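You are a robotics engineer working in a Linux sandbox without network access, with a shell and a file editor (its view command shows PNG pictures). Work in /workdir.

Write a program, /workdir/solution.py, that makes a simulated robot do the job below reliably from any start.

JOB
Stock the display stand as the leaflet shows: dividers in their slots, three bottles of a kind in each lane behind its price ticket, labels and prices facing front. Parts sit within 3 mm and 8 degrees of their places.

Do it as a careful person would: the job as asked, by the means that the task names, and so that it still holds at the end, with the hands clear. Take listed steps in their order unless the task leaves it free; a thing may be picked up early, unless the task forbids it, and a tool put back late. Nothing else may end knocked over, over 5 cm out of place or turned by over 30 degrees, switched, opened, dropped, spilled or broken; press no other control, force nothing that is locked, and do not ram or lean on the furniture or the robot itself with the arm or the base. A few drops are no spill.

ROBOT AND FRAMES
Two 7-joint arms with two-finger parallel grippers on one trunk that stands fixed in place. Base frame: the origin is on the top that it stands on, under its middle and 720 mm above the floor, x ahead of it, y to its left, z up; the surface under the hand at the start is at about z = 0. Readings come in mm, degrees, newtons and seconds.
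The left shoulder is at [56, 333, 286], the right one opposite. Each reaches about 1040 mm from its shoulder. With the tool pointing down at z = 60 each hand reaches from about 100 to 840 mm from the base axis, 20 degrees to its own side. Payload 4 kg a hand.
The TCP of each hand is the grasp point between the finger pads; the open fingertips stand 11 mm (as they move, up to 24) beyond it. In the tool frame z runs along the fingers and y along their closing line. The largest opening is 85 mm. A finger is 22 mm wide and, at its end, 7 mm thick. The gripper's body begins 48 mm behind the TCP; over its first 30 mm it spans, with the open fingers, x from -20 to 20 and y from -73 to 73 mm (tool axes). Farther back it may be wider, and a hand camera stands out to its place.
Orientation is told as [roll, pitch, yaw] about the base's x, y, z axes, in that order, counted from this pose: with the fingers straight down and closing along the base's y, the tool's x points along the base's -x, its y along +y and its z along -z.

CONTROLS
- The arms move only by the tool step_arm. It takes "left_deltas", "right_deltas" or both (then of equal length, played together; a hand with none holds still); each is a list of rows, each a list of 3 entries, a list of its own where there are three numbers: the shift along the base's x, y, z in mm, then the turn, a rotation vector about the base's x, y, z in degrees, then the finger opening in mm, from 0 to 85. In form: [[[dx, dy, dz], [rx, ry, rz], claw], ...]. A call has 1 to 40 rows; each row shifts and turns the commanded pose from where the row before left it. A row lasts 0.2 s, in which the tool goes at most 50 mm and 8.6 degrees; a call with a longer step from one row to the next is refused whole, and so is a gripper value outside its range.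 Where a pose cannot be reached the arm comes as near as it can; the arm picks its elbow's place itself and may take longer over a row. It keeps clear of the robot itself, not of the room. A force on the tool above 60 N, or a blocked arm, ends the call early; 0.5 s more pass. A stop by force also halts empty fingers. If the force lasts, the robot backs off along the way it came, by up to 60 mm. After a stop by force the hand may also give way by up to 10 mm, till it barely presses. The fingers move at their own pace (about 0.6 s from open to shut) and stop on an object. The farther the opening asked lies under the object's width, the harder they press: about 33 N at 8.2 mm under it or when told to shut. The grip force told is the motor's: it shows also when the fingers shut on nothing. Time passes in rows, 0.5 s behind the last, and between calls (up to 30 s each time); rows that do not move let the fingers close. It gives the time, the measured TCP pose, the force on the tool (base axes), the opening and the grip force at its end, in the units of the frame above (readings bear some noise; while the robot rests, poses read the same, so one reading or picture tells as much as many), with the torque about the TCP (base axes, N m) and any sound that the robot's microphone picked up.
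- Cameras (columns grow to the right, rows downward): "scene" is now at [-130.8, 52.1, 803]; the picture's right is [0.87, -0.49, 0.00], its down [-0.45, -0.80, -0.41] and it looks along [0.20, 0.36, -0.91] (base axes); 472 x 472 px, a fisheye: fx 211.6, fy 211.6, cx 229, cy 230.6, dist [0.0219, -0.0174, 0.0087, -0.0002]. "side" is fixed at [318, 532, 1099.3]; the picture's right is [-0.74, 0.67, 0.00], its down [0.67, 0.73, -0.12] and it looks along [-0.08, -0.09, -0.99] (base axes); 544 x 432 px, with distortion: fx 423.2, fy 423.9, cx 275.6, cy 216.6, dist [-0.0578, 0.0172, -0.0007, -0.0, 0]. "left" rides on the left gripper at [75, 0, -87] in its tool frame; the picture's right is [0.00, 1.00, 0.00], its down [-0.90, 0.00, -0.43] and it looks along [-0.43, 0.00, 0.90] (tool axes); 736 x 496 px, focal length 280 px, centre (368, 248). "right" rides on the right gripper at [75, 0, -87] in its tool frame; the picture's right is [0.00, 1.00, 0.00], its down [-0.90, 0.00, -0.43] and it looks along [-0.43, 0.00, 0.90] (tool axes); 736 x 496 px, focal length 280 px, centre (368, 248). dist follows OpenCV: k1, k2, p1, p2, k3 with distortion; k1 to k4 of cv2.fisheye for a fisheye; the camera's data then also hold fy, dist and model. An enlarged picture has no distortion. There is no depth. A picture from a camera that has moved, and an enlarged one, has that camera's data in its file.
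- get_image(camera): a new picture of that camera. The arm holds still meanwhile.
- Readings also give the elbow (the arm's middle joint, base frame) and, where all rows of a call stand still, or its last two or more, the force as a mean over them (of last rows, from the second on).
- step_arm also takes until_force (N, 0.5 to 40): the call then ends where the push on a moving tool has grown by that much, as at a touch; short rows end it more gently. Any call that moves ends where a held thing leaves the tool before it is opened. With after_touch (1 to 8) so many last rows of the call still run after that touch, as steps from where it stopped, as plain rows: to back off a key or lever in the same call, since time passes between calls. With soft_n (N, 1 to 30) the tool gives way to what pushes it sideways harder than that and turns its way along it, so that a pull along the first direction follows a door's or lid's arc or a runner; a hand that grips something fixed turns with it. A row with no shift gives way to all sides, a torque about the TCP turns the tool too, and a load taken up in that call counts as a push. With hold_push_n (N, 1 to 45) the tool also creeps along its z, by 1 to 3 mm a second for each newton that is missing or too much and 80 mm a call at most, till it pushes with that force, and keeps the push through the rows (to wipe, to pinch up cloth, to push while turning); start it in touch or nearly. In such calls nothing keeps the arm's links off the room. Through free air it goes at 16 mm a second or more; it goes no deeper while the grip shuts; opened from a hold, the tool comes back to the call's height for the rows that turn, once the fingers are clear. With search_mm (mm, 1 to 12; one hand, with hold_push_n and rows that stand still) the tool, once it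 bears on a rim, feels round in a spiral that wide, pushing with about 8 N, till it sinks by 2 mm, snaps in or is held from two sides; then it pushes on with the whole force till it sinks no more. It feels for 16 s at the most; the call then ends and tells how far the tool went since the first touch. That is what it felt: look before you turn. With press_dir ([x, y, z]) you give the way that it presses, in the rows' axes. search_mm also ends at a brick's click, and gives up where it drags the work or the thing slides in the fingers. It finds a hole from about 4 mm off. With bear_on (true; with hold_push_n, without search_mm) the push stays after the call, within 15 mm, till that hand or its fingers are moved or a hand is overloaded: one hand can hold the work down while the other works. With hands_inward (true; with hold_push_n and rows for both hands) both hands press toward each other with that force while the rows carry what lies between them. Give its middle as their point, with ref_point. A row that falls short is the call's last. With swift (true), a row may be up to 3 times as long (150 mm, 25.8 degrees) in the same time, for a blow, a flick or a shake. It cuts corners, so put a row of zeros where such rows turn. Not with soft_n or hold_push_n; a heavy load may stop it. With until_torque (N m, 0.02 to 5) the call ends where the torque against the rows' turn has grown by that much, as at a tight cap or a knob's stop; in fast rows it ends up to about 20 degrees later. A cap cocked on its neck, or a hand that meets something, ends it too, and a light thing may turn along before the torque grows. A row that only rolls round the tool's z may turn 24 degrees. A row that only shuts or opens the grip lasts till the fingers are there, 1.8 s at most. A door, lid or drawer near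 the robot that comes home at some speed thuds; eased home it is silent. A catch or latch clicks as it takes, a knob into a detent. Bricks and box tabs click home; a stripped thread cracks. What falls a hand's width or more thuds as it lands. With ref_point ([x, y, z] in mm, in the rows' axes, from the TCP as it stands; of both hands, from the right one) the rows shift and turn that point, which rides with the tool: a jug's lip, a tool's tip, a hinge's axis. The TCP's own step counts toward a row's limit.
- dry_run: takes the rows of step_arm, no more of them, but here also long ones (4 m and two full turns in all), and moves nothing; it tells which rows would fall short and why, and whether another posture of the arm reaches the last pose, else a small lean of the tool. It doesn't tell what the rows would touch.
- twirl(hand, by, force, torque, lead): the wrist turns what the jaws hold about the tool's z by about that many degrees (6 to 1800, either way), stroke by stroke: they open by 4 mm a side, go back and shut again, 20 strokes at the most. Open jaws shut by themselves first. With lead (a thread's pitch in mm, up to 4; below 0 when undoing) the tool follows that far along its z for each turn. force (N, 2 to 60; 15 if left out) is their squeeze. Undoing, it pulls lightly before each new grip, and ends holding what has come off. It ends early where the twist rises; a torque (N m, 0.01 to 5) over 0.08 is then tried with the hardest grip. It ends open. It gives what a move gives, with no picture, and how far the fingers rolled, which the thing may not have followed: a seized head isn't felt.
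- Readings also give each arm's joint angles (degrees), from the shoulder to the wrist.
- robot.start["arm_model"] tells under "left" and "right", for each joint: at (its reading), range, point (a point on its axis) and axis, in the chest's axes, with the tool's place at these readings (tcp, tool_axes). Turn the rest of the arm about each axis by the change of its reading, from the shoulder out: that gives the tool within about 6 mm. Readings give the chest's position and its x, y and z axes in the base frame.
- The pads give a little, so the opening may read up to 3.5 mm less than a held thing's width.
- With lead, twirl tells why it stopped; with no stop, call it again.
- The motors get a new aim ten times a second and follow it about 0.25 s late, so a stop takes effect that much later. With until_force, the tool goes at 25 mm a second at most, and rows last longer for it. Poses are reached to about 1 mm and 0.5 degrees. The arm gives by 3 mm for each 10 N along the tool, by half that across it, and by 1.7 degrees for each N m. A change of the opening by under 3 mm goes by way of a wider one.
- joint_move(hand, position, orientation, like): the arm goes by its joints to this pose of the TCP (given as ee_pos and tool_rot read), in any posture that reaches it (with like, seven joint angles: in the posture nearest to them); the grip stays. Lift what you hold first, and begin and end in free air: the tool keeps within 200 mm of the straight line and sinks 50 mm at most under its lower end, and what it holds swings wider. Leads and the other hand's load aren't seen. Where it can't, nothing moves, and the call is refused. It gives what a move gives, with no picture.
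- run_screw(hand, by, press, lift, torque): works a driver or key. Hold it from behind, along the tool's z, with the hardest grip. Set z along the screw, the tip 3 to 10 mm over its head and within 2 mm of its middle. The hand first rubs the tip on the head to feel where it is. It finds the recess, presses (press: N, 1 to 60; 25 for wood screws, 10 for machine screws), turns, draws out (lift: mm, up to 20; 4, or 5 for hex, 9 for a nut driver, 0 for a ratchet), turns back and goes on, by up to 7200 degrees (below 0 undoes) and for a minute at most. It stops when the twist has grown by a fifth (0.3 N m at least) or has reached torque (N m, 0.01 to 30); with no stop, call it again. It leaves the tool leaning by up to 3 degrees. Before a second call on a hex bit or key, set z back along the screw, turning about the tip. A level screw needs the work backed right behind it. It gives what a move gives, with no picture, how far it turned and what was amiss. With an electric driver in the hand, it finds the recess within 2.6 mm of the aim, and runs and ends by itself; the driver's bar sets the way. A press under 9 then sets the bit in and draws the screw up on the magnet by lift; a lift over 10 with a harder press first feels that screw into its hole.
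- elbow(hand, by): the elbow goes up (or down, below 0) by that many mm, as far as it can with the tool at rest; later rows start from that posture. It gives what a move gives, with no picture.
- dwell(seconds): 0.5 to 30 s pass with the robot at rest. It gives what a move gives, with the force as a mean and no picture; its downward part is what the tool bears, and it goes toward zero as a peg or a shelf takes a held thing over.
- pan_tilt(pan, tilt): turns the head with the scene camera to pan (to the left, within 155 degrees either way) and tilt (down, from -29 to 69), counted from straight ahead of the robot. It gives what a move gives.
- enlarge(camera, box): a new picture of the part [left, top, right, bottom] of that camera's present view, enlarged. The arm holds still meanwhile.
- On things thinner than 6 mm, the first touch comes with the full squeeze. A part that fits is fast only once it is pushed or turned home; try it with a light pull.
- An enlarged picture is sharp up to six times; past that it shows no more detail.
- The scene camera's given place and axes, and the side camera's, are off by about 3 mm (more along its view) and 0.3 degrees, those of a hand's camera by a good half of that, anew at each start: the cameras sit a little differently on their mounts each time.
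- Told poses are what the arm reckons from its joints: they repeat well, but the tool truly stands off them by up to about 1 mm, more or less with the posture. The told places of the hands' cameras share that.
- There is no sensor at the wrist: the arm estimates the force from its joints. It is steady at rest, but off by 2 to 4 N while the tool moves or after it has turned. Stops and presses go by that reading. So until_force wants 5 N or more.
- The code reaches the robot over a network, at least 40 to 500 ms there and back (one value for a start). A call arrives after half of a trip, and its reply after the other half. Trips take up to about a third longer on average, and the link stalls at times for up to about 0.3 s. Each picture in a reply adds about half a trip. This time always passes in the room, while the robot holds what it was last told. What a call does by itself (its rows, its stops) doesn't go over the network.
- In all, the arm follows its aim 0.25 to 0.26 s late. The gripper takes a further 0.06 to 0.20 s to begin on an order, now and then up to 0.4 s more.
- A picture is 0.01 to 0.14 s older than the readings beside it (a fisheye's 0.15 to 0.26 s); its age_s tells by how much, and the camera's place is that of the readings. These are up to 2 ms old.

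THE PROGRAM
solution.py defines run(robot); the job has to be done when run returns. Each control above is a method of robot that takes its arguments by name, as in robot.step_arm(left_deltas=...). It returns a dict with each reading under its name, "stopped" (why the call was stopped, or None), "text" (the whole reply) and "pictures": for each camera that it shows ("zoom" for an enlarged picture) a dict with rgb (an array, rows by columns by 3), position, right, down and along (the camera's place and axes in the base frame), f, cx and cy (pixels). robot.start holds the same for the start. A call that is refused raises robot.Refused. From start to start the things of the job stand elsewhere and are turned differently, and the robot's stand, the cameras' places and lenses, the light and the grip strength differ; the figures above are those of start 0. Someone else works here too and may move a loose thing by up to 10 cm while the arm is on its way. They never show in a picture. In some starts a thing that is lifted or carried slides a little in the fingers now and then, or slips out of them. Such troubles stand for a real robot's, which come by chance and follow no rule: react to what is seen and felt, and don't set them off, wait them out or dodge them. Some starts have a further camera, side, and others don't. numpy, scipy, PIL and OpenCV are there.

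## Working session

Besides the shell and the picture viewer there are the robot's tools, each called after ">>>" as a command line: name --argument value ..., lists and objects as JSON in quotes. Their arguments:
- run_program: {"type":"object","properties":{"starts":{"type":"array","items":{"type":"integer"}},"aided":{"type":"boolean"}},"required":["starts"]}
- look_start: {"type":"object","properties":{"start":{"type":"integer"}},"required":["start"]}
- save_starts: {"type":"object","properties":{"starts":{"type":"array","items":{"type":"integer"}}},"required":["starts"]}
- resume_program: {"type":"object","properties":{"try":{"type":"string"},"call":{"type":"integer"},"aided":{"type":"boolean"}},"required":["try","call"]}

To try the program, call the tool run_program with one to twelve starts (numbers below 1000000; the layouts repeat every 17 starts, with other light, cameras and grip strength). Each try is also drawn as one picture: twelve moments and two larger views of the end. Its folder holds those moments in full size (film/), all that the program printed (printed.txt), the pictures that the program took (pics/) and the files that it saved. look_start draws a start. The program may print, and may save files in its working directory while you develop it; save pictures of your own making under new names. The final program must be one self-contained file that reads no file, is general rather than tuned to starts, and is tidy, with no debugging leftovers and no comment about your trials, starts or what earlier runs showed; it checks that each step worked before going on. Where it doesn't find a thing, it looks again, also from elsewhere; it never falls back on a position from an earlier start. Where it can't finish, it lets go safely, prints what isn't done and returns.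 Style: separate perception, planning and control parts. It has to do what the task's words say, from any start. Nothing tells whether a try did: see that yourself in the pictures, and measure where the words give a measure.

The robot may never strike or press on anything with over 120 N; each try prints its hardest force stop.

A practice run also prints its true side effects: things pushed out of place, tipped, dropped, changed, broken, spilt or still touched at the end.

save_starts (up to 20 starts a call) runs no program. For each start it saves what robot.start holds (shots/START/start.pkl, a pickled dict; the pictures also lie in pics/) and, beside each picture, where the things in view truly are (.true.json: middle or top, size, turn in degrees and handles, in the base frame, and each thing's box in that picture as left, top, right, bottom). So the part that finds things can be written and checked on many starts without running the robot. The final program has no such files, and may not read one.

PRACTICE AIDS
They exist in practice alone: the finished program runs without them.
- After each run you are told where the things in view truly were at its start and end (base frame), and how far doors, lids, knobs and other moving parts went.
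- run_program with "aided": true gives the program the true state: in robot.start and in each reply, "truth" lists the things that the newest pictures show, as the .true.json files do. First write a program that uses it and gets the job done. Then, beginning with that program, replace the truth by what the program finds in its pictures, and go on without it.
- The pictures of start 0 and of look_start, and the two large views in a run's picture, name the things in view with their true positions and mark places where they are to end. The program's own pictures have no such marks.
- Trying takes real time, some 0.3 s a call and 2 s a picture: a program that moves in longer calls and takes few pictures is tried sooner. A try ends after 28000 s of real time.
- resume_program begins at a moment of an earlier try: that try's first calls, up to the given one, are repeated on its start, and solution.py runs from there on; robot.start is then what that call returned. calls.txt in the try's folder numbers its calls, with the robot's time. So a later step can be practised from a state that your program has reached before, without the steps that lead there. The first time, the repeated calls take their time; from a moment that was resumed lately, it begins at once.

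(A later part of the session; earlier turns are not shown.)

```bash
cd /workdir; cat > summ.py <<'E'
import json,glob,pickle,sys
for i in range(17):
    s=pickle.load(open(f'shots/{i}/start.pkl','rb'))
    th={}
    for f in glob.glob(f'shots/{i}/pics/*.true.json'):
        for t in json.load(open(f))['things']:
            th[(t['name'],tuple(t['centre']))]=t
    print('=====',i,list(s['pictures']),s['left_ee_pos'],s['left_tool_rot'],s['right_ee_pos'],s['right_tool_rot'],s['head pan, tilt'],s['chest position'], s['pictures']['left']['f'], s['pictures']['left']['rgb'].shape,s['pictures']['scene']['position'])
    for k in sorted(th):
        t=th[k]; print('  ',t['name'],t['centre'],t['size'],t['yaw'],t['tilt'],t['foot_top_z'],{a:b for a,b in t.items() if a not in('name','centre','size','yaw','tilt','foot_top_z','box')} or '')
E
python3 summ.py
```

```text
===== 0 ['scene', 'right', 'left', 'side'] [168.3, 662.6, 321.0] [0.0, 0.1, -0.1] [373.7, 39.9, 265.6] [0.0, 0.0, 0.0] [60.7, 65.7] [0.2, 0.2, 285.8] 280.1 (496, 736, 3) [-130.8   52.1  803. ]
   display stand [293.0, 356.0, 37.0] [232.0, 204.0, 74.0] -91.0 0 [0.0, 74.0] 
   lane divider [367.0, 188.0, 30.0] [4.0, 189.0, 44.0] -89.0 0 [8.0, 52.0] 
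   lane divider [368.0, 152.0, 30.0] [4.0, 189.0, 44.0] -89.0 0 [8.0, 52.0] 
   lane divider [369.0, 116.0, 30.0] [4.0, 189.0, 44.0] -89.0 0 [8.0, 52.0] 
   lane divider [370.0, 80.0, 30.0] [4.0, 189.0, 44.0] -89.0 0 [8.0, 52.0] 
   price ticket [118.0, 169.0, 29.0] [60.0, 2.0, 42.0] -73.0 0 [8.0, 50.0] 
   price ticket [143.0, 84.0, 29.0] [60.0, 2.0, 42.0] -73.0 0 [8.0, 50.0] 
   price ticket [169.0, 0.0, 29.0] [60.0, 2.0, 42.0] -73.0 0 [8.0, 50.0] 
   sealed fish oil bottle [213.0, 627.0, 47.0] [55.0, 55.0, 94.0] -79.0 0 [0.0, 94.0] 
   sealed fish oil bottle [334.0, 527.0, 47.0] [55.0, 55.0, 94.0] -126.0 0 [0.0, 94.0] 
   sealed fish oil bottle [414.0, 635.0, 47.0] [55.0, 55.0, 94.0] -176.0 0 [0.0, 94.0] 
   sealed iron bottle [109.0, 597.0, 57.0] [52.0, 52.0, 113.0] -163.0 0 [0.0, 113.0] 
   sealed iron bottle [320.0, 713.0, 57.0] [52.0, 52.0, 113.0] -82.0 0 [0.0, 113.0] 
   sealed iron bottle [442.0, 531.0, 57.0] [52.0, 52.0, 113.0] -27.0 0 [0.0, 113.0] 
   sealed lutein bottle [232.0, 544.0, 51.0] [51.0, 51.0, 101.0] -58.0 0 [0.0, 101.0] 
   sealed lutein bottle [331.0, 627.0, 51.0] [51.0, 51.0, 101.0] -29.0 0 [0.0, 101.0] 
===== 1 ['scene', 'right', 'left', 'side'] [437.5, 322.9, 271.8] [0.0, -0.1, 0.1] [375.6, -22.3, 292.4] [-0.1, 0.0, 0.0] [18.2, 52.8] [0.1, -0.2, 285.7] 280.1 (496, 736, 3) [-89.4  23.1 818.3]
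   display stand [361.0, 45.0, 37.0] [232.0, 204.0, 74.0] -91.0 0 [0.0, 74.0] 
   lane divider [390.0, -130.0, 30.0] [4.0, 189.0, 44.0] -71.0 0 [8.0, 52.0] 
   lane divider [402.0, -164.0, 30.0] [4.0, 189.0, 44.0] -71.0 0 [8.0, 52.0] 
   lane divider [414.0, -198.0, 30.0] [4.0, 189.0, 44.0] -71.0 0 [8.0, 52.0] 
   lane divider [426.0, -232.0, 30.0] [4.0, 189.0, 44.0] -71.0 0 [8.0, 52.0] 
   price ticket [111.0, -62.0, 29.0] [60.0, 2.0, 42.0] -63.0 0 [8.0, 50.0] 
   price ticket [151.0, -140.0, 29.0] [60.0, 2.0, 42.0] -63.0 0 [8.0, 50.0] 
   price ticket [190.0, -219.0, 29.0] [60.0, 2.0, 42.0] -63.0 0 [8.0, 50.0] 
   sealed fish oil bottle [200.0, 442.0, 47.0] [55.0, 55.0, 94.0] -102.0 0 [0.0, 94.0] 
   sealed fish oil bottle [323.0, 234.0, 47.0] [55.0, 55.0, 94.0] -120.0 0 [0.0, 94.0] 
   sealed fish oil bottle [402.0, 322.0, 47.0] [55.0, 55.0, 94.0] -170.0 0 [0.0, 94.0] 
   sealed iron bottle [125.0, 204.0, 57.0] [52.0, 52.0, 113.0] -162.0 0 [0.0, 113.0] 
   sealed iron bottle [326.0, 460.0, 57.0] [52.0, 52.0, 113.0] -101.0 0 [0.0, 113.0] 
   sealed iron bottle [422.0, 234.0, 57.0] [52.0, 52.0, 113.0] -45.0 0 [0.0, 113.0] 
   sealed lutein bottle [221.0, 279.0, 51.0] [51.0, 51.0, 101.0] -33.0 0 [0.0, 101.0] 
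   sealed lutein bottle [317.0, 347.0, 51.0] [51.0, 51.0, 101.0] -24.0 0 [0.0, 101.0] 
===== 2 ['scene', 'right', 'left', 'side'] [437.1, 612.9, 253.0] [0.0, 0.0, 0.0] [371.9, 57.8, 310.5] [0.0, 0.0, 0.0] [28.2, 48.5] [-0.1, -0.1, 285.9] 280.1 (496, 736, 3) [-90.9  37.  823.9]
   display stand [312.0, 358.0, 37.0] [232.0, 204.0, 74.0] -85.0 0 [0.0, 74.0] 
   lane divider [391.0, 181.0, 30.0] [4.0, 189.0, 44.0] -84.0 0 [8.0, 52.0] 
   lane divider [395.0, 145.0, 30.0] [4.0, 189.0, 44.0] -84.0 0 [8.0, 52.0] 
   lane divider [399.0, 109.0, 30.0] [4.0, 189.0, 44.0] -84.0 0 [8.0, 52.0] 
   lane divider [403.0, 74.0, 30.0] [4.0, 189.0, 44.0] -84.0 0 [8.0, 52.0] 
   price ticket [107.0, 201.0, 29.0] [60.0, 2.0, 42.0] -74.0 0 [8.0, 50.0] 
   price ticket [131.0, 116.0, 29.0] [60.0, 2.0, 42.0] -74.0 0 [8.0, 50.0] 
   price ticket [156.0, 32.0, 29.0] [60.0, 2.0, 42.0] -74.0 0 [8.0, 50.0] 
   sealed fish oil bottle [142.0, 718.0, 47.0] [55.0, 55.0, 94.0] -103.0 0 [0.0, 94.0] 
   sealed fish oil bottle [337.0, 539.0, 47.0] [55.0, 55.0, 94.0] -121.0 0 [0.0, 94.0] 
   sealed fish oil bottle [441.0, 630.0, 47.0] [55.0, 55.0, 94.0] -180.0 0 [0.0, 94.0] 
   sealed iron bottle [149.0, 520.0, 57.0] [52.0, 52.0, 113.0] 175.0 0 [0.0, 113.0] 
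   sealed iron bottle [321.0, 725.0, 57.0] [52.0, 52.0, 113.0] -86.0 0 [0.0, 113.0] 
   sealed iron bottle [446.0, 540.0, 57.0] [52.0, 52.0, 113.0] -60.0 0 [0.0, 113.0] 
   sealed lutein bottle [237.0, 545.0, 51.0] [51.0, 51.0, 101.0] -48.0 0 [0.0, 101.0] 
   sealed lutein bottle [285.0, 641.0, 51.0] [51.0, 51.0, 101.0] -39.0 0 [0.0, 101.0] 
===== 3 ['scene', 'right', 'left', 'side'] [207.0, 781.8, 286.4] [0.0, 0.1, 0.1] [374.7, 30.5, 330.0] [0.0, 0.0, 0.0] [40.8, 68.8] [-0.0, 0.1, 285.8] 280.1 (496, 736, 3) [-117.7   36.6  800. ]
   display stand [369.0, 348.0, 37.0] [232.0, 204.0, 74.0] -89.0 0 [0.0, 74.0] 
   lane divider [364.0, 34.0, 30.0] [4.0, 189.0, 44.0] -93.0 0 [8.0, 52.0] 
   lane divider [366.0, 70.0, 30.0] [4.0, 189.0, 44.0] -93.0 0 [8.0, 52.0] 
   lane divider [368.0, 106.0, 30.0] [4.0, 189.0, 44.0] -93.0 0 [8.0, 52.0] 
   lane divider [370.0, 142.0, 30.0] [4.0, 189.0, 44.0] -93.0 0 [8.0, 52.0] 
   price ticket [100.0, 172.0, 29.0] [60.0, 2.0, 42.0] -68.0 0 [8.0, 50.0] 
   price ticket [134.0, 91.0, 29.0] [60.0, 2.0, 42.0] -68.0 0 [8.0, 50.0] 
   price ticket [167.0, 9.0, 29.0] [60.0, 2.0, 42.0] -68.0 0 [8.0, 50.0] 
   sealed fish oil bottle [211.0, 738.0, 47.0] [55.0, 55.0, 94.0] -40.0 0 [0.0, 94.0] 
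   sealed fish oil bottle [323.0, 540.0, 47.0] [55.0, 55.0, 94.0] -125.0 0 [0.0, 94.0] 
   sealed fish oil bottle [495.0, 640.0, 47.0] [55.0, 55.0, 94.0] 177.0 0 [0.0, 94.0] 
   sealed iron bottle [108.0, 550.0, 57.0] [52.0, 52.0, 113.0] 169.0 0 [0.0, 113.0] 
   sealed iron bottle [332.0, 749.0, 57.0] [52.0, 52.0, 113.0] -94.0 0 [0.0, 113.0] 
   sealed iron bottle [419.0, 544.0, 57.0] [52.0, 52.0, 113.0] -27.0 0 [0.0, 113.0] 
   sealed lutein bottle [196.0, 552.0, 51.0] [51.0, 51.0, 101.0] -60.0 0 [0.0, 101.0] 
   sealed lutein bottle [286.0, 656.0, 51.0] [51.0, 51.0, 101.0] 1.0 0 [0.0, 101.0] 
===== 4 ['scene', 'right', 'left', 'side'] [458.7, 30.4, 255.6] [0.0, 0.0, 0.0] [365.1, -280.1, 334.9] [0.0, -0.1, 0.0] [-37.7, 68.8] [-0.1, 0.0, 285.8] 280.1 (496, 736, 3) [-115.8  -34.2  800. ]
   display stand [304.0, -137.0, 37.0] [232.0, 204.0, 74.0] -87.0 0 [0.0, 74.0] 
   lane divider [413.0, -458.0, 30.0] [4.0, 189.0, 44.0] -93.0 0 [8.0, 52.0] 
   lane divider [415.0, -423.0, 30.0] [4.0, 189.0, 44.0] -93.0 0 [8.0, 52.0] 
   lane divider [417.0, -387.0, 30.0] [4.0, 189.0, 44.0] -93.0 0 [8.0, 52.0] 
   lane divider [419.0, -351.0, 30.0] [4.0, 189.0, 44.0] -93.0 0 [8.0, 52.0] 
   price ticket [165.0, -314.0, 29.0] [60.0, 2.0, 42.0] -76.0 0 [8.0, 50.0] 
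   price ticket [186.0, -399.0, 29.0] [60.0, 2.0, 42.0] -76.0 0 [8.0, 50.0] 
   price ticket [207.0, -485.0, 29.0] [60.0, 2.0, 42.0] -76.0 0 [8.0, 50.0] 
   sealed fish oil bottle [145.0, 183.0, 47.0] [55.0, 55.0, 94.0] -103.0 0 [0.0, 94.0] 
   sealed fish oil bottle [323.0, 40.0, 47.0] [55.0, 55.0, 94.0] -125.0 0 [0.0, 94.0] 
   sealed fish oil bottle [409.0, 127.0, 47.0] [55.0, 55.0, 94.0] -170.0 0 [0.0, 94.0] 
   sealed iron bottle [237.0, 127.0, 57.0] [52.0, 52.0, 113.0] -155.0 0 [0.0, 113.0] 
   sealed iron bottle [323.0, 242.0, 57.0] [52.0, 52.0, 113.0] -94.0 0 [0.0, 113.0] 
   sealed iron bottle [410.0, 40.0, 57.0] [52.0, 52.0, 113.0] -38.0 0 [0.0, 113.0] 
   sealed lutein bottle [237.0, 40.0, 51.0] [51.0, 51.0, 101.0] -50.0 0 [0.0, 101.0] 
   sealed lutein bottle [317.0, 146.0, 51.0] [51.0, 51.0, 101.0] -6.0 0 [0.0, 101.0] 
===== 5 ['scene', 'right', 'left', 'side'] [432.1, 457.7, 265.0] [0.0, 0.0, 0.0] [374.4, 33.6, 254.2] [0.0, 0.2, 0.0] [45.8, 51.1] [0.1, 0.1, 285.7] 280.1 (496, 736, 3) [-107.    54.4  820.5]
   display stand [291.0, 168.0, 37.0] [232.0, 204.0, 74.0] -89.0 0 [0.0, 74.0] 
   lane divider [394.0, -139.0, 30.0] [4.0, 189.0, 44.0] -111.0 0 [8.0, 52.0] 
   lane divider [407.0, -105.0, 30.0] [4.0, 189.0, 44.0] -111.0 0 [8.0, 52.0] 
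   lane divider [420.0, -72.0, 30.0] [4.0, 189.0, 44.0] -111.0 0 [8.0, 52.0] 
   lane divider [432.0, -38.0, 30.0] [4.0, 189.0, 44.0] -111.0 0 [8.0, 52.0] 
   price ticket [146.0, -200.0, 29.0] [60.0, 2.0, 42.0] -115.0 0 [8.0, 50.0] 
   price ticket [184.0, -121.0, 29.0] [60.0, 2.0, 42.0] -115.0 0 [8.0, 50.0] 
   price ticket [222.0, -41.0, 29.0] [60.0, 2.0, 42.0] -115.0 0 [8.0, 50.0] 
   sealed fish oil bottle [143.0, 442.0, 47.0] [55.0, 55.0, 94.0] -61.0 0 [0.0, 94.0] 
   sealed fish oil bottle [323.0, 340.0, 47.0] [55.0, 55.0, 94.0] -125.0 0 [0.0, 94.0] 
   sealed fish oil bottle [409.0, 427.0, 47.0] [55.0, 55.0, 94.0] -170.0 0 [0.0, 94.0] 
   sealed iron bottle [237.0, 427.0, 57.0] [52.0, 52.0, 113.0] -155.0 0 [0.0, 113.0] 
   sealed iron bottle [325.0, 549.0, 57.0] [52.0, 52.0, 113.0] -83.0 0 [0.0, 113.0] 
   sealed iron bottle [409.0, 340.0, 57.0] [52.0, 52.0, 113.0] -35.0 0 [0.0, 113.0] 
   sealed lutein bottle [237.0, 340.0, 51.0] [51.0, 51.0, 101.0] -50.0 0 [0.0, 101.0] 
   sealed lutein bottle [320.0, 445.0, 51.0] [51.0, 51.0, 101.0] -8.0 0 [0.0, 101.0] 
===== 6 ['scene', 'right', 'left', 'side'] [447.3, 439.1, 294.2] [0.0, 0.0, -0.2] [375.5, 27.2, 307.0] [0.0, 0.1, -0.2] [38.9, 68.8] [-0.1, -0.1, 285.8] 280.1 (496, 736, 3) [-116.5   35.1  799.9]
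   display stand [315.0, 105.0, 37.0] [232.0, 204.0, 74.0] -84.0 0 [0.0, 74.0] 
   lane divider [332.0, -211.0, 30.0] [4.0, 189.0, 44.0] -92.0 0 [8.0, 52.0] 
   lane divider [333.0, -175.0, 30.0] [4.0, 189.0, 44.0] -92.0 0 [8.0, 52.0] 
   lane divider [335.0, -139.0, 30.0] [4.0, 189.0, 44.0] -92.0 0 [8.0, 52.0] 
   lane divider [336.0, -103.0, 30.0] [4.0, 189.0, 44.0] -92.0 0 [8.0, 52.0] 
   price ticket [190.0, -261.0, 29.0] [60.0, 2.0, 42.0] -93.0 0 [8.0, 50.0] 
   price ticket [195.0, -173.0, 29.0] [60.0, 2.0, 42.0] -93.0 0 [8.0, 50.0] 
   price ticket [200.0, -85.0, 29.0] [60.0, 2.0, 42.0] -93.0 0 [8.0, 50.0] 
   sealed fish oil bottle [88.0, 439.0, 47.0] [55.0, 55.0, 94.0] -49.0 0 [0.0, 94.0] 
   sealed fish oil bottle [276.0, 291.0, 47.0] [55.0, 55.0, 94.0] -132.0 0 [0.0, 94.0] 
   sealed fish oil bottle [498.0, 348.0, 47.0] [55.0, 55.0, 94.0] 156.0 0 [0.0, 94.0] 
   sealed iron bottle [187.0, 377.0, 57.0] [52.0, 52.0, 113.0] -155.0 0 [0.0, 113.0] 
   sealed iron bottle [273.0, 482.0, 57.0] [52.0, 52.0, 113.0] -91.0 0 [0.0, 113.0] 
   sealed iron bottle [365.0, 283.0, 57.0] [52.0, 52.0, 113.0] -27.0 0 [0.0, 113.0] 
   sealed lutein bottle [109.0, 214.0, 51.0] [51.0, 51.0, 101.0] -75.0 0 [0.0, 101.0] 
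   sealed lutein bottle [327.0, 373.0, 51.0] [51.0, 51.0, 101.0] -1.0 0 [0.0, 101.0] 
===== 7 ['scene', 'right', 'left', 'side'] [427.9, 458.6, 352.6] [0.0, 0.0, 0.0] [452.6, 83.3, 276.4] [0.1, -0.1, 0.0] [25.7, 42.4] [0.2, -0.1, 285.8] 280.1 (496, 736, 3) [-84.9  36.1 832.5]
   display stand [368.0, 358.0, 37.0] [232.0, 204.0, 74.0] -95.0 0 [0.0, 74.0] 
   lane divider [368.0, 31.0, 30.0] [4.0, 189.0, 44.0] -109.0 0 [8.0, 52.0] 
   lane divider [380.0, 65.0, 30.0] [4.0, 189.0, 44.0] -109.0 0 [8.0, 52.0] 
   lane divider [392.0, 99.0, 30.0] [4.0, 189.0, 44.0] -109.0 0 [8.0, 52.0] 
   lane divider [403.0, 133.0, 30.0] [4.0, 189.0, 44.0] -109.0 0 [8.0, 52.0] 
   price ticket [94.0, 223.0, 29.0] [60.0, 2.0, 42.0] -71.0 0 [8.0, 50.0] 
   price ticket [122.0, 139.0, 29.0] [60.0, 2.0, 42.0] -71.0 0 [8.0, 50.0] 
   price ticket [150.0, 56.0, 29.0] [60.0, 2.0, 42.0] -71.0 0 [8.0, 50.0] 
   sealed fish oil bottle [232.0, 707.0, 47.0] [55.0, 55.0, 94.0] -66.0 0 [0.0, 94.0] 
   sealed fish oil bottle [323.0, 540.0, 47.0] [55.0, 55.0, 94.0] -125.0 0 [0.0, 94.0] 
   sealed fish oil bottle [429.0, 634.0, 47.0] [55.0, 55.0, 94.0] -172.0 0 [0.0, 94.0] 
   sealed iron bottle [117.0, 600.0, 57.0] [52.0, 52.0, 113.0] 179.0 0 [0.0, 113.0] 
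   sealed iron bottle [324.0, 714.0, 57.0] [52.0, 52.0, 113.0] -79.0 0 [0.0, 113.0] 
   sealed iron bottle [428.0, 541.0, 57.0] [52.0, 52.0, 113.0] -40.0 0 [0.0, 113.0] 
   sealed lutein bottle [132.0, 494.0, 51.0] [51.0, 51.0, 101.0] -42.0 0 [0.0, 101.0] 
   sealed lutein bottle [317.0, 620.0, 51.0] [51.0, 51.0, 101.0] 0.0 0 [0.0, 101.0] 
===== 8 ['scene', 'right', 'left', 'side'] [454.1, 75.0, 358.7] [0.0, -0.1, -0.1] [527.0, -448.3, 307.2] [0.0, -0.1, 0.1] [-11.7, 68.2] [0.0, -0.0, 285.8] 280.1 (496, 736, 3) [-104.5  -11.5  800.5]
   display stand [293.0, -146.0, 37.0] [232.0, 204.0, 74.0] -94.0 0 [0.0, 74.0] 
   lane divider [370.0, -425.0, 30.0] [4.0, 189.0, 44.0] -107.0 0 [8.0, 52.0] 
   lane divider [380.0, -390.0, 30.0] [4.0, 189.0, 44.0] -107.0 0 [8.0, 52.0] 
   lane divider [391.0, -356.0, 30.0] [4.0, 189.0, 44.0] -107.0 0 [8.0, 52.0] 
   lane divider [401.0, -321.0, 30.0] [4.0, 189.0, 44.0] -107.0 0 [8.0, 52.0] 
   price ticket [199.0, -435.0, 29.0] [60.0, 2.0, 42.0] -98.0 0 [8.0, 50.0] 
   price ticket [212.0, -348.0, 29.0] [60.0, 2.0, 42.0] -98.0 0 [8.0, 50.0] 
   sealed fish oil bottle [147.0, 175.0, 47.0] [55.0, 55.0, 94.0] -39.0 0 [0.0, 94.0] 
   sealed fish oil bottle [323.0, 39.0, 47.0] [55.0, 55.0, 94.0] -117.0 0 [0.0, 94.0] 
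   sealed fish oil bottle [409.0, 131.0, 47.0] [55.0, 55.0, 94.0] -170.0 0 [0.0, 94.0] 
   sealed iron bottle [240.0, 125.0, 57.0] [52.0, 52.0, 113.0] -167.0 0 [0.0, 113.0] 
   sealed iron bottle [321.0, 256.0, 57.0] [52.0, 52.0, 113.0] -79.0 0 [0.0, 113.0] 
   sealed iron bottle [409.0, 40.0, 57.0] [52.0, 52.0, 113.0] -35.0 0 [0.0, 113.0] 
   sealed lutein bottle [201.0, 34.0, 51.0] [51.0, 51.0, 101.0] -48.0 0 [0.0, 101.0] 
   sealed lutein bottle [315.0, 126.0, 51.0] [51.0, 51.0, 101.0] -1.0 0 [0.0, 101.0] 
   sealed lutein bottle [432.0, 210.0, 51.0] [51.0, 51.0, 101.0] -109.0 0 [0.0, 101.0] 
===== 9 ['scene', 'right', 'left', 'side'] [531.0, 314.3, 257.8] [-0.1, 0.1, 0.0] [446.6, -106.1, 291.8] [0.0, 0.1, 0.2] [-18.8, 49.1] [-0.0, -0.1, 285.7] 280.1 (496, 736, 3) [-86.2 -25.2 823.2]
   display stand [306.0, 13.0, 37.0] [232.0, 204.0, 74.0] -90.0 0 [0.0, 74.0] 
   lane divider [349.0, -305.0, 30.0] [4.0, 189.0, 44.0] -118.0 0 [8.0, 52.0] 
   lane divider [365.0, -273.0, 30.0] [4.0, 189.0, 44.0] -118.0 0 [8.0, 52.0] 
   lane divider [382.0, -241.0, 30.0] [4.0, 189.0, 44.0] -118.0 0 [8.0, 52.0] 
   lane divider [399.0, -209.0, 30.0] [4.0, 189.0, 44.0] -118.0 0 [8.0, 52.0] 
   price ticket [190.0, -170.0, 29.0] [60.0, 2.0, 42.0] -85.0 0 [8.0, 50.0] 
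   price ticket [197.0, -258.0, 29.0] [60.0, 2.0, 42.0] -85.0 0 [8.0, 50.0] 
   price ticket [205.0, -345.0, 29.0] [60.0, 2.0, 42.0] -85.0 0 [8.0, 50.0] 
   sealed fish oil bottle [172.0, 392.0, 47.0] [55.0, 55.0, 94.0] -76.0 0 [0.0, 94.0] 
   sealed fish oil bottle [273.0, 190.0, 47.0] [55.0, 55.0, 94.0] -125.0 0 [0.0, 94.0] 
   sealed fish oil bottle [359.0, 277.0, 47.0] [55.0, 55.0, 94.0] -170.0 0 [0.0, 94.0] 
   sealed iron bottle [174.0, 277.0, 57.0] [52.0, 52.0, 113.0] -157.0 0 [0.0, 113.0] 
   sealed iron bottle [271.0, 362.0, 57.0] [52.0, 52.0, 113.0] 93.0 0 [0.0, 113.0] 
   sealed iron bottle [359.0, 190.0, 57.0] [52.0, 52.0, 113.0] -35.0 0 [0.0, 113.0] 
   sealed lutein bottle [109.0, 145.0, 51.0] [51.0, 51.0, 101.0] -77.0 0 [0.0, 101.0] 
   sealed lutein bottle [271.0, 285.0, 51.0] [51.0, 51.0, 101.0] -8.0 0 [0.0, 101.0] 
===== 10 ['scene', 'right', 'left', 'side'] [460.3, 7.0, 359.7] [-0.1, -0.1, 0.0] [469.4, -479.9, 270.1] [0.0, 0.0, 0.0] [-4.9, 63.0] [0.2, 0.1, 285.9] 280.1 (496, 736, 3) [-97.1  -5.4 805.9]
   display stand [286.0, -155.0, 37.0] [232.0, 204.0, 74.0] -90.0 0 [0.0, 74.0] 
   lane divider [400.0, -456.0, 30.0] [4.0, 189.0, 44.0] -93.0 0 [8.0, 52.0] 
   lane divider [402.0, -420.0, 30.0] [4.0, 189.0, 44.0] -93.0 0 [8.0, 52.0] 
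   lane divider [404.0, -384.0, 30.0] [4.0, 189.0, 44.0] -93.0 0 [8.0, 52.0] 
   lane divider [406.0, -348.0, 30.0] [4.0, 189.0, 44.0] -93.0 0 [8.0, 52.0] 
   price ticket [183.0, -335.0, 29.0] [60.0, 2.0, 42.0] -81.0 0 [8.0, 50.0] 
   price ticket [197.0, -422.0, 29.0] [60.0, 2.0, 42.0] -81.0 0 [8.0, 50.0] 
   sealed fish oil bottle [133.0, 157.0, 47.0] [55.0, 55.0, 94.0] -54.0 0 [0.0, 94.0] 
   sealed fish oil bottle [360.0, 23.0, 47.0] [55.0, 55.0, 94.0] -116.0 0 [0.0, 94.0] 
   sealed fish oil bottle [432.0, 120.0, 47.0] [55.0, 55.0, 94.0] -66.0 0 [0.0, 94.0] 
   sealed iron bottle [108.0, 0.0, 57.0] [52.0, 52.0, 113.0] -139.0 0 [0.0, 113.0] 
   sealed iron bottle [331.0, 274.0, 57.0] [52.0, 52.0, 113.0] -176.0 0 [0.0, 113.0] 
   sealed iron bottle [448.0, 29.0, 57.0] [52.0, 52.0, 113.0] -19.0 0 [0.0, 113.0] 
   sealed lutein bottle [235.0, 49.0, 51.0] [51.0, 51.0, 101.0] -17.0 0 [0.0, 101.0] 
   sealed lutein bottle [253.0, 142.0, 51.0] [51.0, 51.0, 101.0] 5.0 0 [0.0, 101.0] 
   sealed lutein bottle [425.0, 224.0, 51.0] [51.0, 51.0, 101.0] -70.0 0 [0.0, 101.0] 
===== 11 ['scene', 'right', 'left', 'side'] [401.3, 498.2, 285.4] [0.0, 0.0, 0.0] [374.5, 38.3, 309.2] [0.0, 0.0, -0.1] [36.8, 38.8] [0.0, -0.2, 285.9] 280.1 (496, 736, 3) [-91.2  51.4 837.9]
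   display stand [285.0, 362.0, 37.0] [232.0, 204.0, 74.0] -91.0 0 [0.0, 74.0] 
   lane divider [390.0, 37.0, 30.0] [4.0, 189.0, 44.0] -92.0 0 [8.0, 52.0] 
   lane divider [391.0, 73.0, 30.0] [4.0, 189.0, 44.0] -92.0 0 [8.0, 52.0] 
   lane divider [392.0, 109.0, 30.0] [4.0, 189.0, 44.0] -92.0 0 [8.0, 52.0] 
   lane divider [393.0, 145.0, 30.0] [4.0, 189.0, 44.0] -92.0 0 [8.0, 52.0] 
   price ticket [114.0, 187.0, 29.0] [60.0, 2.0, 42.0] -58.0 0 [8.0, 50.0] 
   price ticket [161.0, 113.0, 29.0] [60.0, 2.0, 42.0] -58.0 0 [8.0, 50.0] 
   price ticket [208.0, 39.0, 29.0] [60.0, 2.0, 42.0] -58.0 0 [8.0, 50.0] 
   sealed fish oil bottle [222.0, 646.0, 47.0] [55.0, 55.0, 94.0] -46.0 0 [0.0, 94.0] 
   sealed fish oil bottle [329.0, 537.0, 47.0] [55.0, 55.0, 94.0] -130.0 0 [0.0, 94.0] 
   sealed fish oil bottle [466.0, 628.0, 47.0] [55.0, 55.0, 94.0] 176.0 0 [0.0, 94.0] 
   sealed iron bottle [131.0, 608.0, 57.0] [52.0, 52.0, 113.0] -18.0 0 [0.0, 113.0] 
   sealed iron bottle [326.0, 708.0, 57.0] [52.0, 52.0, 113.0] -92.0 0 [0.0, 113.0] 
   sealed iron bottle [439.0, 507.0, 57.0] [52.0, 52.0, 113.0] -19.0 0 [0.0, 113.0] 
   sealed lutein bottle [228.0, 557.0, 51.0] [51.0, 51.0, 101.0] -29.0 0 [0.0, 101.0] 
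   sealed lutein bottle [370.0, 630.0, 51.0] [51.0, 51.0, 101.0] -20.0 0 [0.0, 101.0] 
===== 12 ['scene', 'right', 'left', 'side'] [426.5, 459.7, 287.9] [0.0, 0.0, -0.1] [376.0, 7.9, 343.1] [0.0, 0.0, 0.0] [11.1, 57.3] [0.2, -0.0, 285.8] 280.1 (496, 736, 3) [-91.7  13.4 812.5]
   display stand [289.0, 106.0, 37.0] [232.0, 204.0, 74.0] -90.0 0 [0.0, 74.0] 
   lane divider [365.0, -177.0, 30.0] [4.0, 189.0, 44.0] -91.0 0 [8.0, 52.0] 
   lane divider [366.0, -141.0, 30.0] [4.0, 189.0, 44.0] -91.0 0 [8.0, 52.0] 
   lane divider [366.0, -105.0, 30.0] [4.0, 189.0, 44.0] -91.0 0 [8.0, 52.0] 
   lane divider [367.0, -69.0, 30.0] [4.0, 189.0, 44.0] -91.0 0 [8.0, 52.0] 
   price ticket [149.0, -251.0, 29.0] [60.0, 2.0, 42.0] -106.0 0 [8.0, 50.0] 
   price ticket [173.0, -166.0, 29.0] [60.0, 2.0, 42.0] -106.0 0 [8.0, 50.0] 
   price ticket [197.0, -82.0, 29.0] [60.0, 2.0, 42.0] -106.0 0 [8.0, 50.0] 
   sealed fish oil bottle [151.0, 481.0, 47.0] [55.0, 55.0, 94.0] -71.0 0 [0.0, 94.0] 
   sealed fish oil bottle [327.0, 289.0, 47.0] [55.0, 55.0, 94.0] -131.0 0 [0.0, 94.0] 
   sealed fish oil bottle [468.0, 379.0, 47.0] [55.0, 55.0, 94.0] 179.0 0 [0.0, 94.0] 
   sealed iron bottle [185.0, 378.0, 57.0] [52.0, 52.0, 113.0] -160.0 0 [0.0, 113.0] 
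   sealed iron bottle [330.0, 486.0, 57.0] [52.0, 52.0, 113.0] -83.0 0 [0.0, 113.0] 
   sealed iron bottle [428.0, 290.0, 57.0] [52.0, 52.0, 113.0] -43.0 0 [0.0, 113.0] 
   sealed lutein bottle [210.0, 292.0, 51.0] [51.0, 51.0, 101.0] -55.0 0 [0.0, 101.0] 
   sealed lutein bottle [311.0, 396.0, 51.0] [51.0, 51.0, 101.0] 0.0 0 [0.0, 101.0] 
===== 13 ['scene', 'right', 'left', 'side'] [403.6, 446.2, 334.3] [0.0, 0.1, 0.1] [373.8, 40.7, 303.8] [0.0, 0.0, 0.0] [6.8, 53.6] [-0.2, -0.2, 285.8] 280.1 (496, 736, 3) [-86.9   8.6 817.2]
   display stand [276.0, 168.0, 37.0] [232.0, 204.0, 74.0] -5.0 0 [0.0, 74.0] 
   lane divider [361.0, -23.0, 30.0] [4.0, 189.0, 44.0] -82.0 0 [8.0, 52.0] 
   lane divider [366.0, -58.0, 30.0] [4.0, 189.0, 44.0] -82.0 0 [8.0, 52.0] 
   lane divider [371.0, -94.0, 30.0] [4.0, 189.0, 44.0] -82.0 0 [8.0, 52.0] 
   lane divider [376.0, -130.0, 30.0] [4.0, 189.0, 44.0] -82.0 0 [8.0, 52.0] 
   price ticket [103.0, -38.0, 29.0] [60.0, 2.0, 42.0] -62.0 0 [8.0, 50.0] 
   price ticket [145.0, -115.0, 29.0] [60.0, 2.0, 42.0] -62.0 0 [8.0, 50.0] 
   price ticket [187.0, -193.0, 29.0] [60.0, 2.0, 42.0] -62.0 0 [8.0, 50.0] 
   sealed fish oil bottle [135.0, 410.0, 47.0] [55.0, 55.0, 94.0] -101.0 0 [0.0, 94.0] 
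   sealed fish oil bottle [337.0, 346.0, 47.0] [55.0, 55.0, 94.0] -106.0 0 [0.0, 94.0] 
   sealed fish oil bottle [422.0, 430.0, 47.0] [55.0, 55.0, 94.0] -175.0 0 [0.0, 94.0] 
   sealed iron bottle [230.0, 431.0, 57.0] [52.0, 52.0, 113.0] -161.0 0 [0.0, 113.0] 
   sealed iron bottle [329.0, 542.0, 57.0] [52.0, 52.0, 113.0] -84.0 0 [0.0, 113.0] 
   sealed iron bottle [424.0, 341.0, 57.0] [52.0, 52.0, 113.0] -36.0 0 [0.0, 113.0] 
   sealed lutein bottle [247.0, 334.0, 51.0] [51.0, 51.0, 101.0] -49.0 0 [0.0, 101.0] 
   sealed lutein bottle [328.0, 439.0, 51.0] [51.0, 51.0, 101.0] 1.0 0 [0.0, 101.0] 
===== 14 ['scene', 'right', 'left', 'side'] [436.5, 144.9, 311.1] [0.0, 0.0, 0.1] [413.3, -201.8, 335.4] [0.0, 0.0, 0.0] [-14.2, 65.7] [0.0, 0.1, 285.6] 280.1 (496, 736, 3) [-102.   -14.6  803.1]
   display stand [298.0, -44.0, 37.0] [232.0, 204.0, 74.0] -84.0 0 [0.0, 74.0] 
   lane divider [375.0, -266.0, 30.0] [4.0, 189.0, 44.0] -89.0 0 [8.0, 52.0] 
   lane divider [375.0, -230.0, 30.0] [4.0, 189.0, 44.0] -89.0 0 [8.0, 52.0] 
   lane divider [376.0, -338.0, 30.0] [4.0, 189.0, 44.0] -89.0 0 [8.0, 52.0] 
   lane divider [376.0, -302.0, 30.0] [4.0, 189.0, 44.0] -89.0 0 [8.0, 52.0] 
   price ticket [174.0, -397.0, 29.0] [60.0, 2.0, 42.0] -105.0 0 [8.0, 50.0] 
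   price ticket [196.0, -312.0, 29.0] [60.0, 2.0, 42.0] -105.0 0 [8.0, 50.0] 
   price ticket [219.0, -227.0, 29.0] [60.0, 2.0, 42.0] -105.0 0 [8.0, 50.0] 
   sealed fish oil bottle [205.0, 310.0, 47.0] [55.0, 55.0, 94.0] -91.0 0 [0.0, 94.0] 
   sealed fish oil bottle [323.0, 140.0, 47.0] [55.0, 55.0, 94.0] -125.0 0 [0.0, 94.0] 
   sealed fish oil bottle [411.0, 231.0, 47.0] [55.0, 55.0, 94.0] -165.0 0 [0.0, 94.0] 
   sealed iron bottle [135.0, 188.0, 57.0] [52.0, 52.0, 113.0] -134.0 0 [0.0, 113.0] 
   sealed iron bottle [319.0, 313.0, 57.0] [52.0, 52.0, 113.0] -85.0 0 [0.0, 113.0] 
   sealed iron bottle [431.0, 131.0, 57.0] [52.0, 52.0, 113.0] -9.0 0 [0.0, 113.0] 
   sealed lutein bottle [225.0, 149.0, 51.0] [51.0, 51.0, 101.0] -47.0 0 [0.0, 101.0] 
   sealed lutein bottle [322.0, 224.0, 51.0] [51.0, 51.0, 101.0] -13.0 0 [0.0, 101.0] 
===== 15 ['scene', 'right', 'left', 'side'] [362.0, 100.9, 349.1] [0.1, -0.1, -0.1] [423.6, -178.9, 346.2] [0.0, 0.0, 0.0] [20.6, 47.0] [-0.1, -0.0, 285.6] 280.1 (496, 736, 3) [-85.4  28.1 826. ]
   display stand [335.0, -53.0, 37.0] [232.0, 204.0, 74.0] -90.0 0 [0.0, 74.0] 
   lane divider [392.0, -248.0, 30.0] [4.0, 189.0, 44.0] -72.0 0 [8.0, 52.0] 
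   lane divider [403.0, -282.0, 30.0] [4.0, 189.0, 44.0] -72.0 0 [8.0, 52.0] 
   lane divider [414.0, -317.0, 30.0] [4.0, 189.0, 44.0] -72.0 0 [8.0, 52.0] 
   lane divider [425.0, -351.0, 30.0] [4.0, 189.0, 44.0] -72.0 0 [8.0, 52.0] 
   price ticket [222.0, -233.0, 29.0] [60.0, 2.0, 42.0] -85.0 0 [8.0, 50.0] 
   price ticket [229.0, -321.0, 29.0] [60.0, 2.0, 42.0] -85.0 0 [8.0, 50.0] 
   price ticket [236.0, -408.0, 29.0] [60.0, 2.0, 42.0] -85.0 0 [8.0, 50.0] 
   sealed fish oil bottle [157.0, 256.0, 47.0] [55.0, 55.0, 94.0] -69.0 0 [0.0, 94.0] 
   sealed fish oil bottle [328.0, 141.0, 47.0] [55.0, 55.0, 94.0] -124.0 0 [0.0, 94.0] 
   sealed fish oil bottle [447.0, 191.0, 47.0] [55.0, 55.0, 94.0] -170.0 0 [0.0, 94.0] 
   sealed iron bottle [111.0, 124.0, 57.0] [52.0, 52.0, 113.0] 116.0 0 [0.0, 113.0] 
   sealed iron bottle [320.0, 349.0, 57.0] [52.0, 52.0, 113.0] -72.0 0 [0.0, 113.0] 
   sealed iron bottle [494.0, 109.0, 57.0] [52.0, 52.0, 113.0] -9.0 0 [0.0, 113.0] 
   sealed lutein bottle [228.0, 157.0, 51.0] [51.0, 51.0, 101.0] -75.0 0 [0.0, 101.0] 
   sealed lutein bottle [249.0, 248.0, 51.0] [51.0, 51.0, 101.0] -44.0 0 [0.0, 101.0] 
===== 16 ['scene', 'right', 'left', 'side'] [538.4, 73.7, 316.4] [0.0, 0.1, 0.3] [449.4, -305.4, 288.5] [0.0, 0.0, 0.0] [1.5, 68.8] [-0.1, -0.2, 285.8] 280.1 (496, 736, 3) [-104.1    1.5  799.9]
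   display stand [245.0, -101.0, 37.0] [232.0, 204.0, 74.0] -92.0 0 [0.0, 74.0] 
   lane divider [319.0, -262.0, 30.0] [4.0, 189.0, 44.0] -88.0 0 [8.0, 52.0] 
   lane divider [320.0, -298.0, 30.0] [4.0, 189.0, 44.0] -88.0 0 [8.0, 52.0] 
   lane divider [321.0, -334.0, 30.0] [4.0, 189.0, 44.0] -88.0 0 [8.0, 52.0] 
   lane divider [323.0, -370.0, 30.0] [4.0, 189.0, 44.0] -88.0 0 [8.0, 52.0] 
   price ticket [142.0, -460.0, 29.0] [60.0, 2.0, 42.0] -97.0 0 [8.0, 50.0] 
   price ticket [153.0, -373.0, 29.0] [60.0, 2.0, 42.0] -97.0 0 [8.0, 50.0] 
   price ticket [163.0, -285.0, 29.0] [60.0, 2.0, 42.0] -97.0 0 [8.0, 50.0] 
   sealed fish oil bottle [47.0, 230.0, 47.0] [55.0, 55.0, 94.0] -101.0 0 [0.0, 94.0] 
   sealed fish oil bottle [295.0, 90.0, 47.0] [55.0, 55.0, 94.0] -124.0 0 [0.0, 94.0] 
   sealed fish oil bottle [387.0, 109.0, 47.0] [55.0, 55.0, 94.0] 174.0 0 [0.0, 94.0] 
   sealed iron bottle [187.0, 177.0, 57.0] [52.0, 52.0, 113.0] -155.0 0 [0.0, 113.0] 
   sealed iron bottle [273.0, 264.0, 57.0] [52.0, 52.0, 113.0] -80.0 0 [0.0, 113.0] 
   sealed iron bottle [423.0, 23.0, 57.0] [52.0, 52.0, 113.0] -57.0 0 [0.0, 113.0] 
   sealed lutein bottle [158.0, 88.0, 51.0] [51.0, 51.0, 101.0] -47.0 0 [0.0, 101.0] 
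   sealed lutein bottle [282.0, 176.0, 51.0] [51.0, 51.0, 101.0] -19.0 0 [0.0, 101.0] 
```

```bash
cd /workdir; mkdir -p v; python3 -c "
from PIL import Image
for k in range(3):
    ids=list(range(17))[k*6:(k+1)*6]
    W=Image.new('RGB',(544*3,432*2))
    for j,i in enumerate(ids):
        im=Image.open(f'shots/{i}/pics/000_side.png'); print(im.size)
        W.paste(im,((j%3)*544,(j//3)*432))
    W.save(f'v/side{k}.png')
"
```

```text
(544, 432)
(544, 432)
(544, 432)
(544, 432)
(544, 432)
(544, 432)
(544, 432)
(544, 432)
(544, 432)
(544, 432)
(544, 432)
(544, 432)
(544, 432)
(544, 432)
(544, 432)
(544, 432)
(544, 432)
```

View /workdir/v/side0.png

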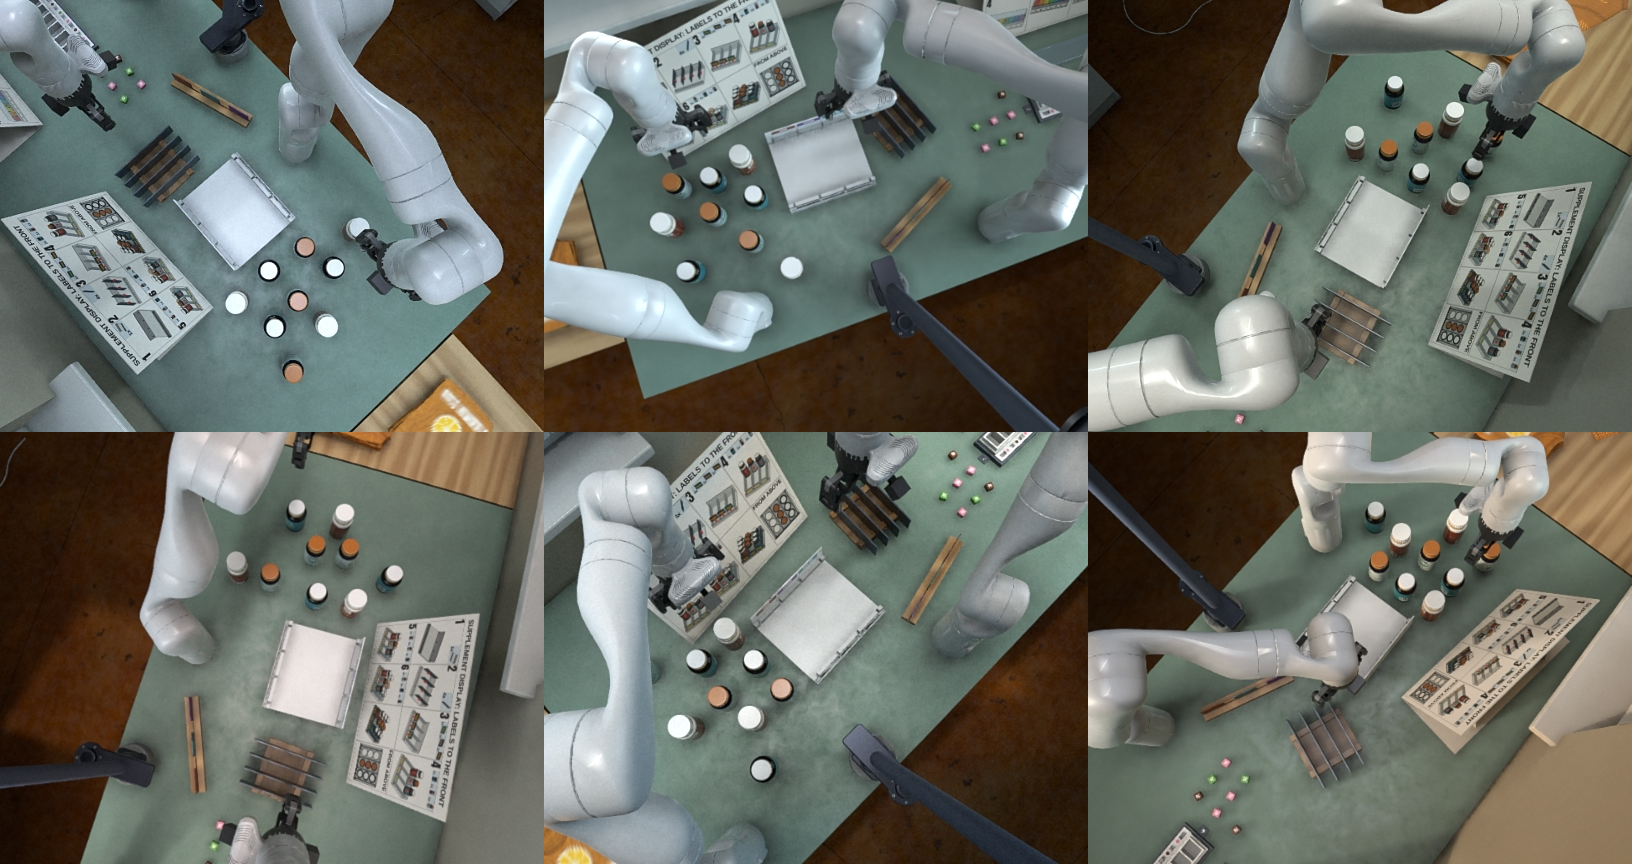

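View /workdir/v/side2.png

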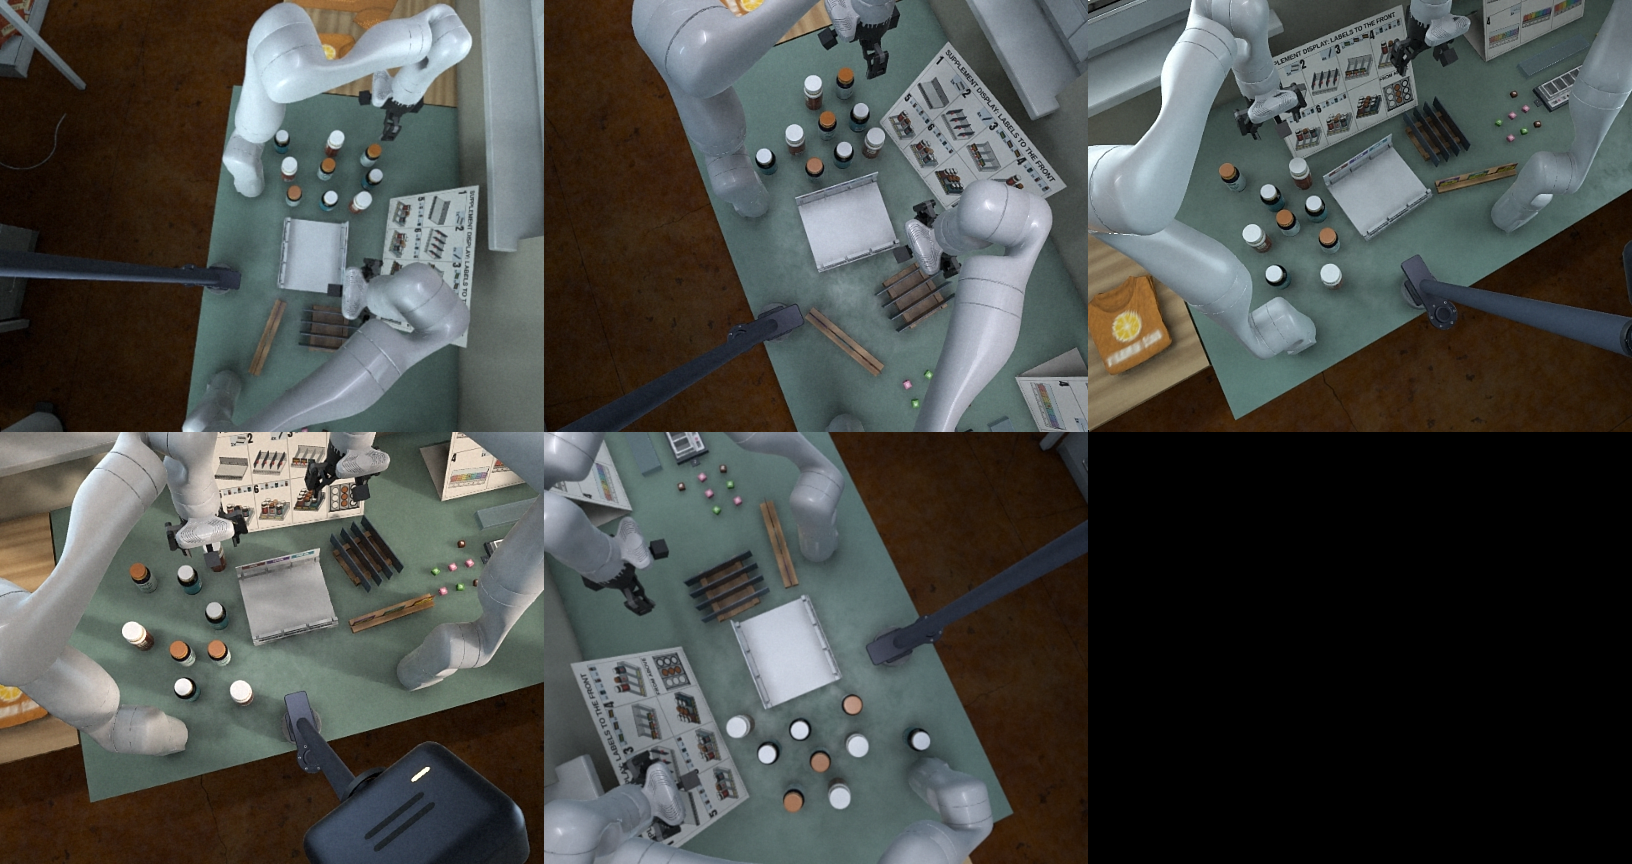

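```bash
cd /workdir; cat > lib0.py <<'E'
import numpy as np, cv2, pickle
from scipy.spatial.transform import Rotation as Rot
R0=np.diag([-1.,1.,-1.])
def rpy2R(r): return Rot.from_euler('xyz',r,degrees=True).as_matrix()@R0
class Arm:
    def __init__(s,robot,hand):
        s.robot=robot;s.h=hand;s.upd(robot.start);s.p=s.pos.copy();s.R=s.rot.copy();s.claw=85 if s.w>80 else 0
    def upd(s,r):
        s.r=r;s.pos=np.array(r[s.h+'_ee_pos']);s.rot=rpy2R(r[s.h+'_tool_rot']);s.w=r[s.h+'_width'];s.f=np.array(r[s.h+'_contact_force'])
    def go(s,p=None,rpy=None,claw=None,step=45,n=None,R=None,**kw):
        p=s.p if p is None else np.array(p,float)
        if R is None: R=s.R if rpy is None else rpy2R(rpy)
        if claw is not None: s.claw=claw
        d=p-s.p;rv=Rot.from_matrix(R@s.R.T).as_rotvec(degrees=True)
        n=n or int(max(1,np.ceil(np.linalg.norm(d)/step),np.ceil(np.linalg.norm(rv)/8)))
        r=s.robot.step_arm(**{s.h+'_deltas':[[list(map(float,d/n)),list(map(float,rv/n)),s.claw]]*n},**kw)
        s.upd(r);s.p=p;s.R=R
        if r['stopped']: s.p=s.pos.copy(); s.R=s.rot.copy()
        print(s.h,'go',p.round(1),'->',s.pos,r[s.h+'_tool_rot'],'w',s.w,'f',s.f,r['stopped'],r['time_s'],list(r['pictures']))
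        return r
def proj(pic,P):
    d=np.array(P,float)-pic['position'];z=d@pic['along']
    return np.stack([pic['cx']+pic['f']*(d@pic['right'])/z,pic['cy']+pic['f']*(d@pic['down'])/z],-1)
def zoom(robot,cam,pic,P,half):
    u,v=proj(pic,P)
    return robot.enlarge(camera=cam,box=[int(max(0,u-half)),int(max(0,v-half*.674)),int(min(736,u+half)),int(min(496,v+half*.674))])
E
cat lib0.py > solution.py; cat >> solution.py <<'E'
def run(robot):
    L=Arm(robot,'left');R=Arm(robot,'right')
    r=R.go([400,330,300],[0,-25,0]); print(r['text'])
    r=robot.get_image(camera='right'); print(r['text'], r.keys()); pic=r['pictures']['right']
    r=robot.enlarge(camera='right',box=[130,40,370,200]); print(r['text'],{k:(v if k!='rgb' else v.shape) for k,v in r['pictures']['zoom'].items()})
    robot.enlarge(camera='right',box=[360,40,600,200])
    robot.enlarge(camera='right',box=[130,160,370,320])
    robot.enlarge(camera='right',box=[360,160,600,320])
    r=robot.pan_tilt(pan=20,tilt=42); print(r['text'])
    robot.get_image(camera='scene')
    robot.enlarge(camera='scene',box=[160,190,300,280])
    R.go([280,356,180],[0,0,0])
    pic=robot.get_image(camera='right')['pictures']['right']
    zoom(robot,'right',pic,[200,356,10],150)
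    zoom(robot,'right',pic,[390,356,30],150)
    R.go([150,84,100],[0,-10,17])
    pic=robot.get_image(camera='right')['pictures']['right']
    R.go([330,134,120],[0,0,0])
    pic=robot.get_image(camera='right')['pictures']['right']
    R.go([370,20,100],[0,-20,90])
    pic=robot.get_image(camera='right')['pictures']['right']
E
```

```text
(no output)
```

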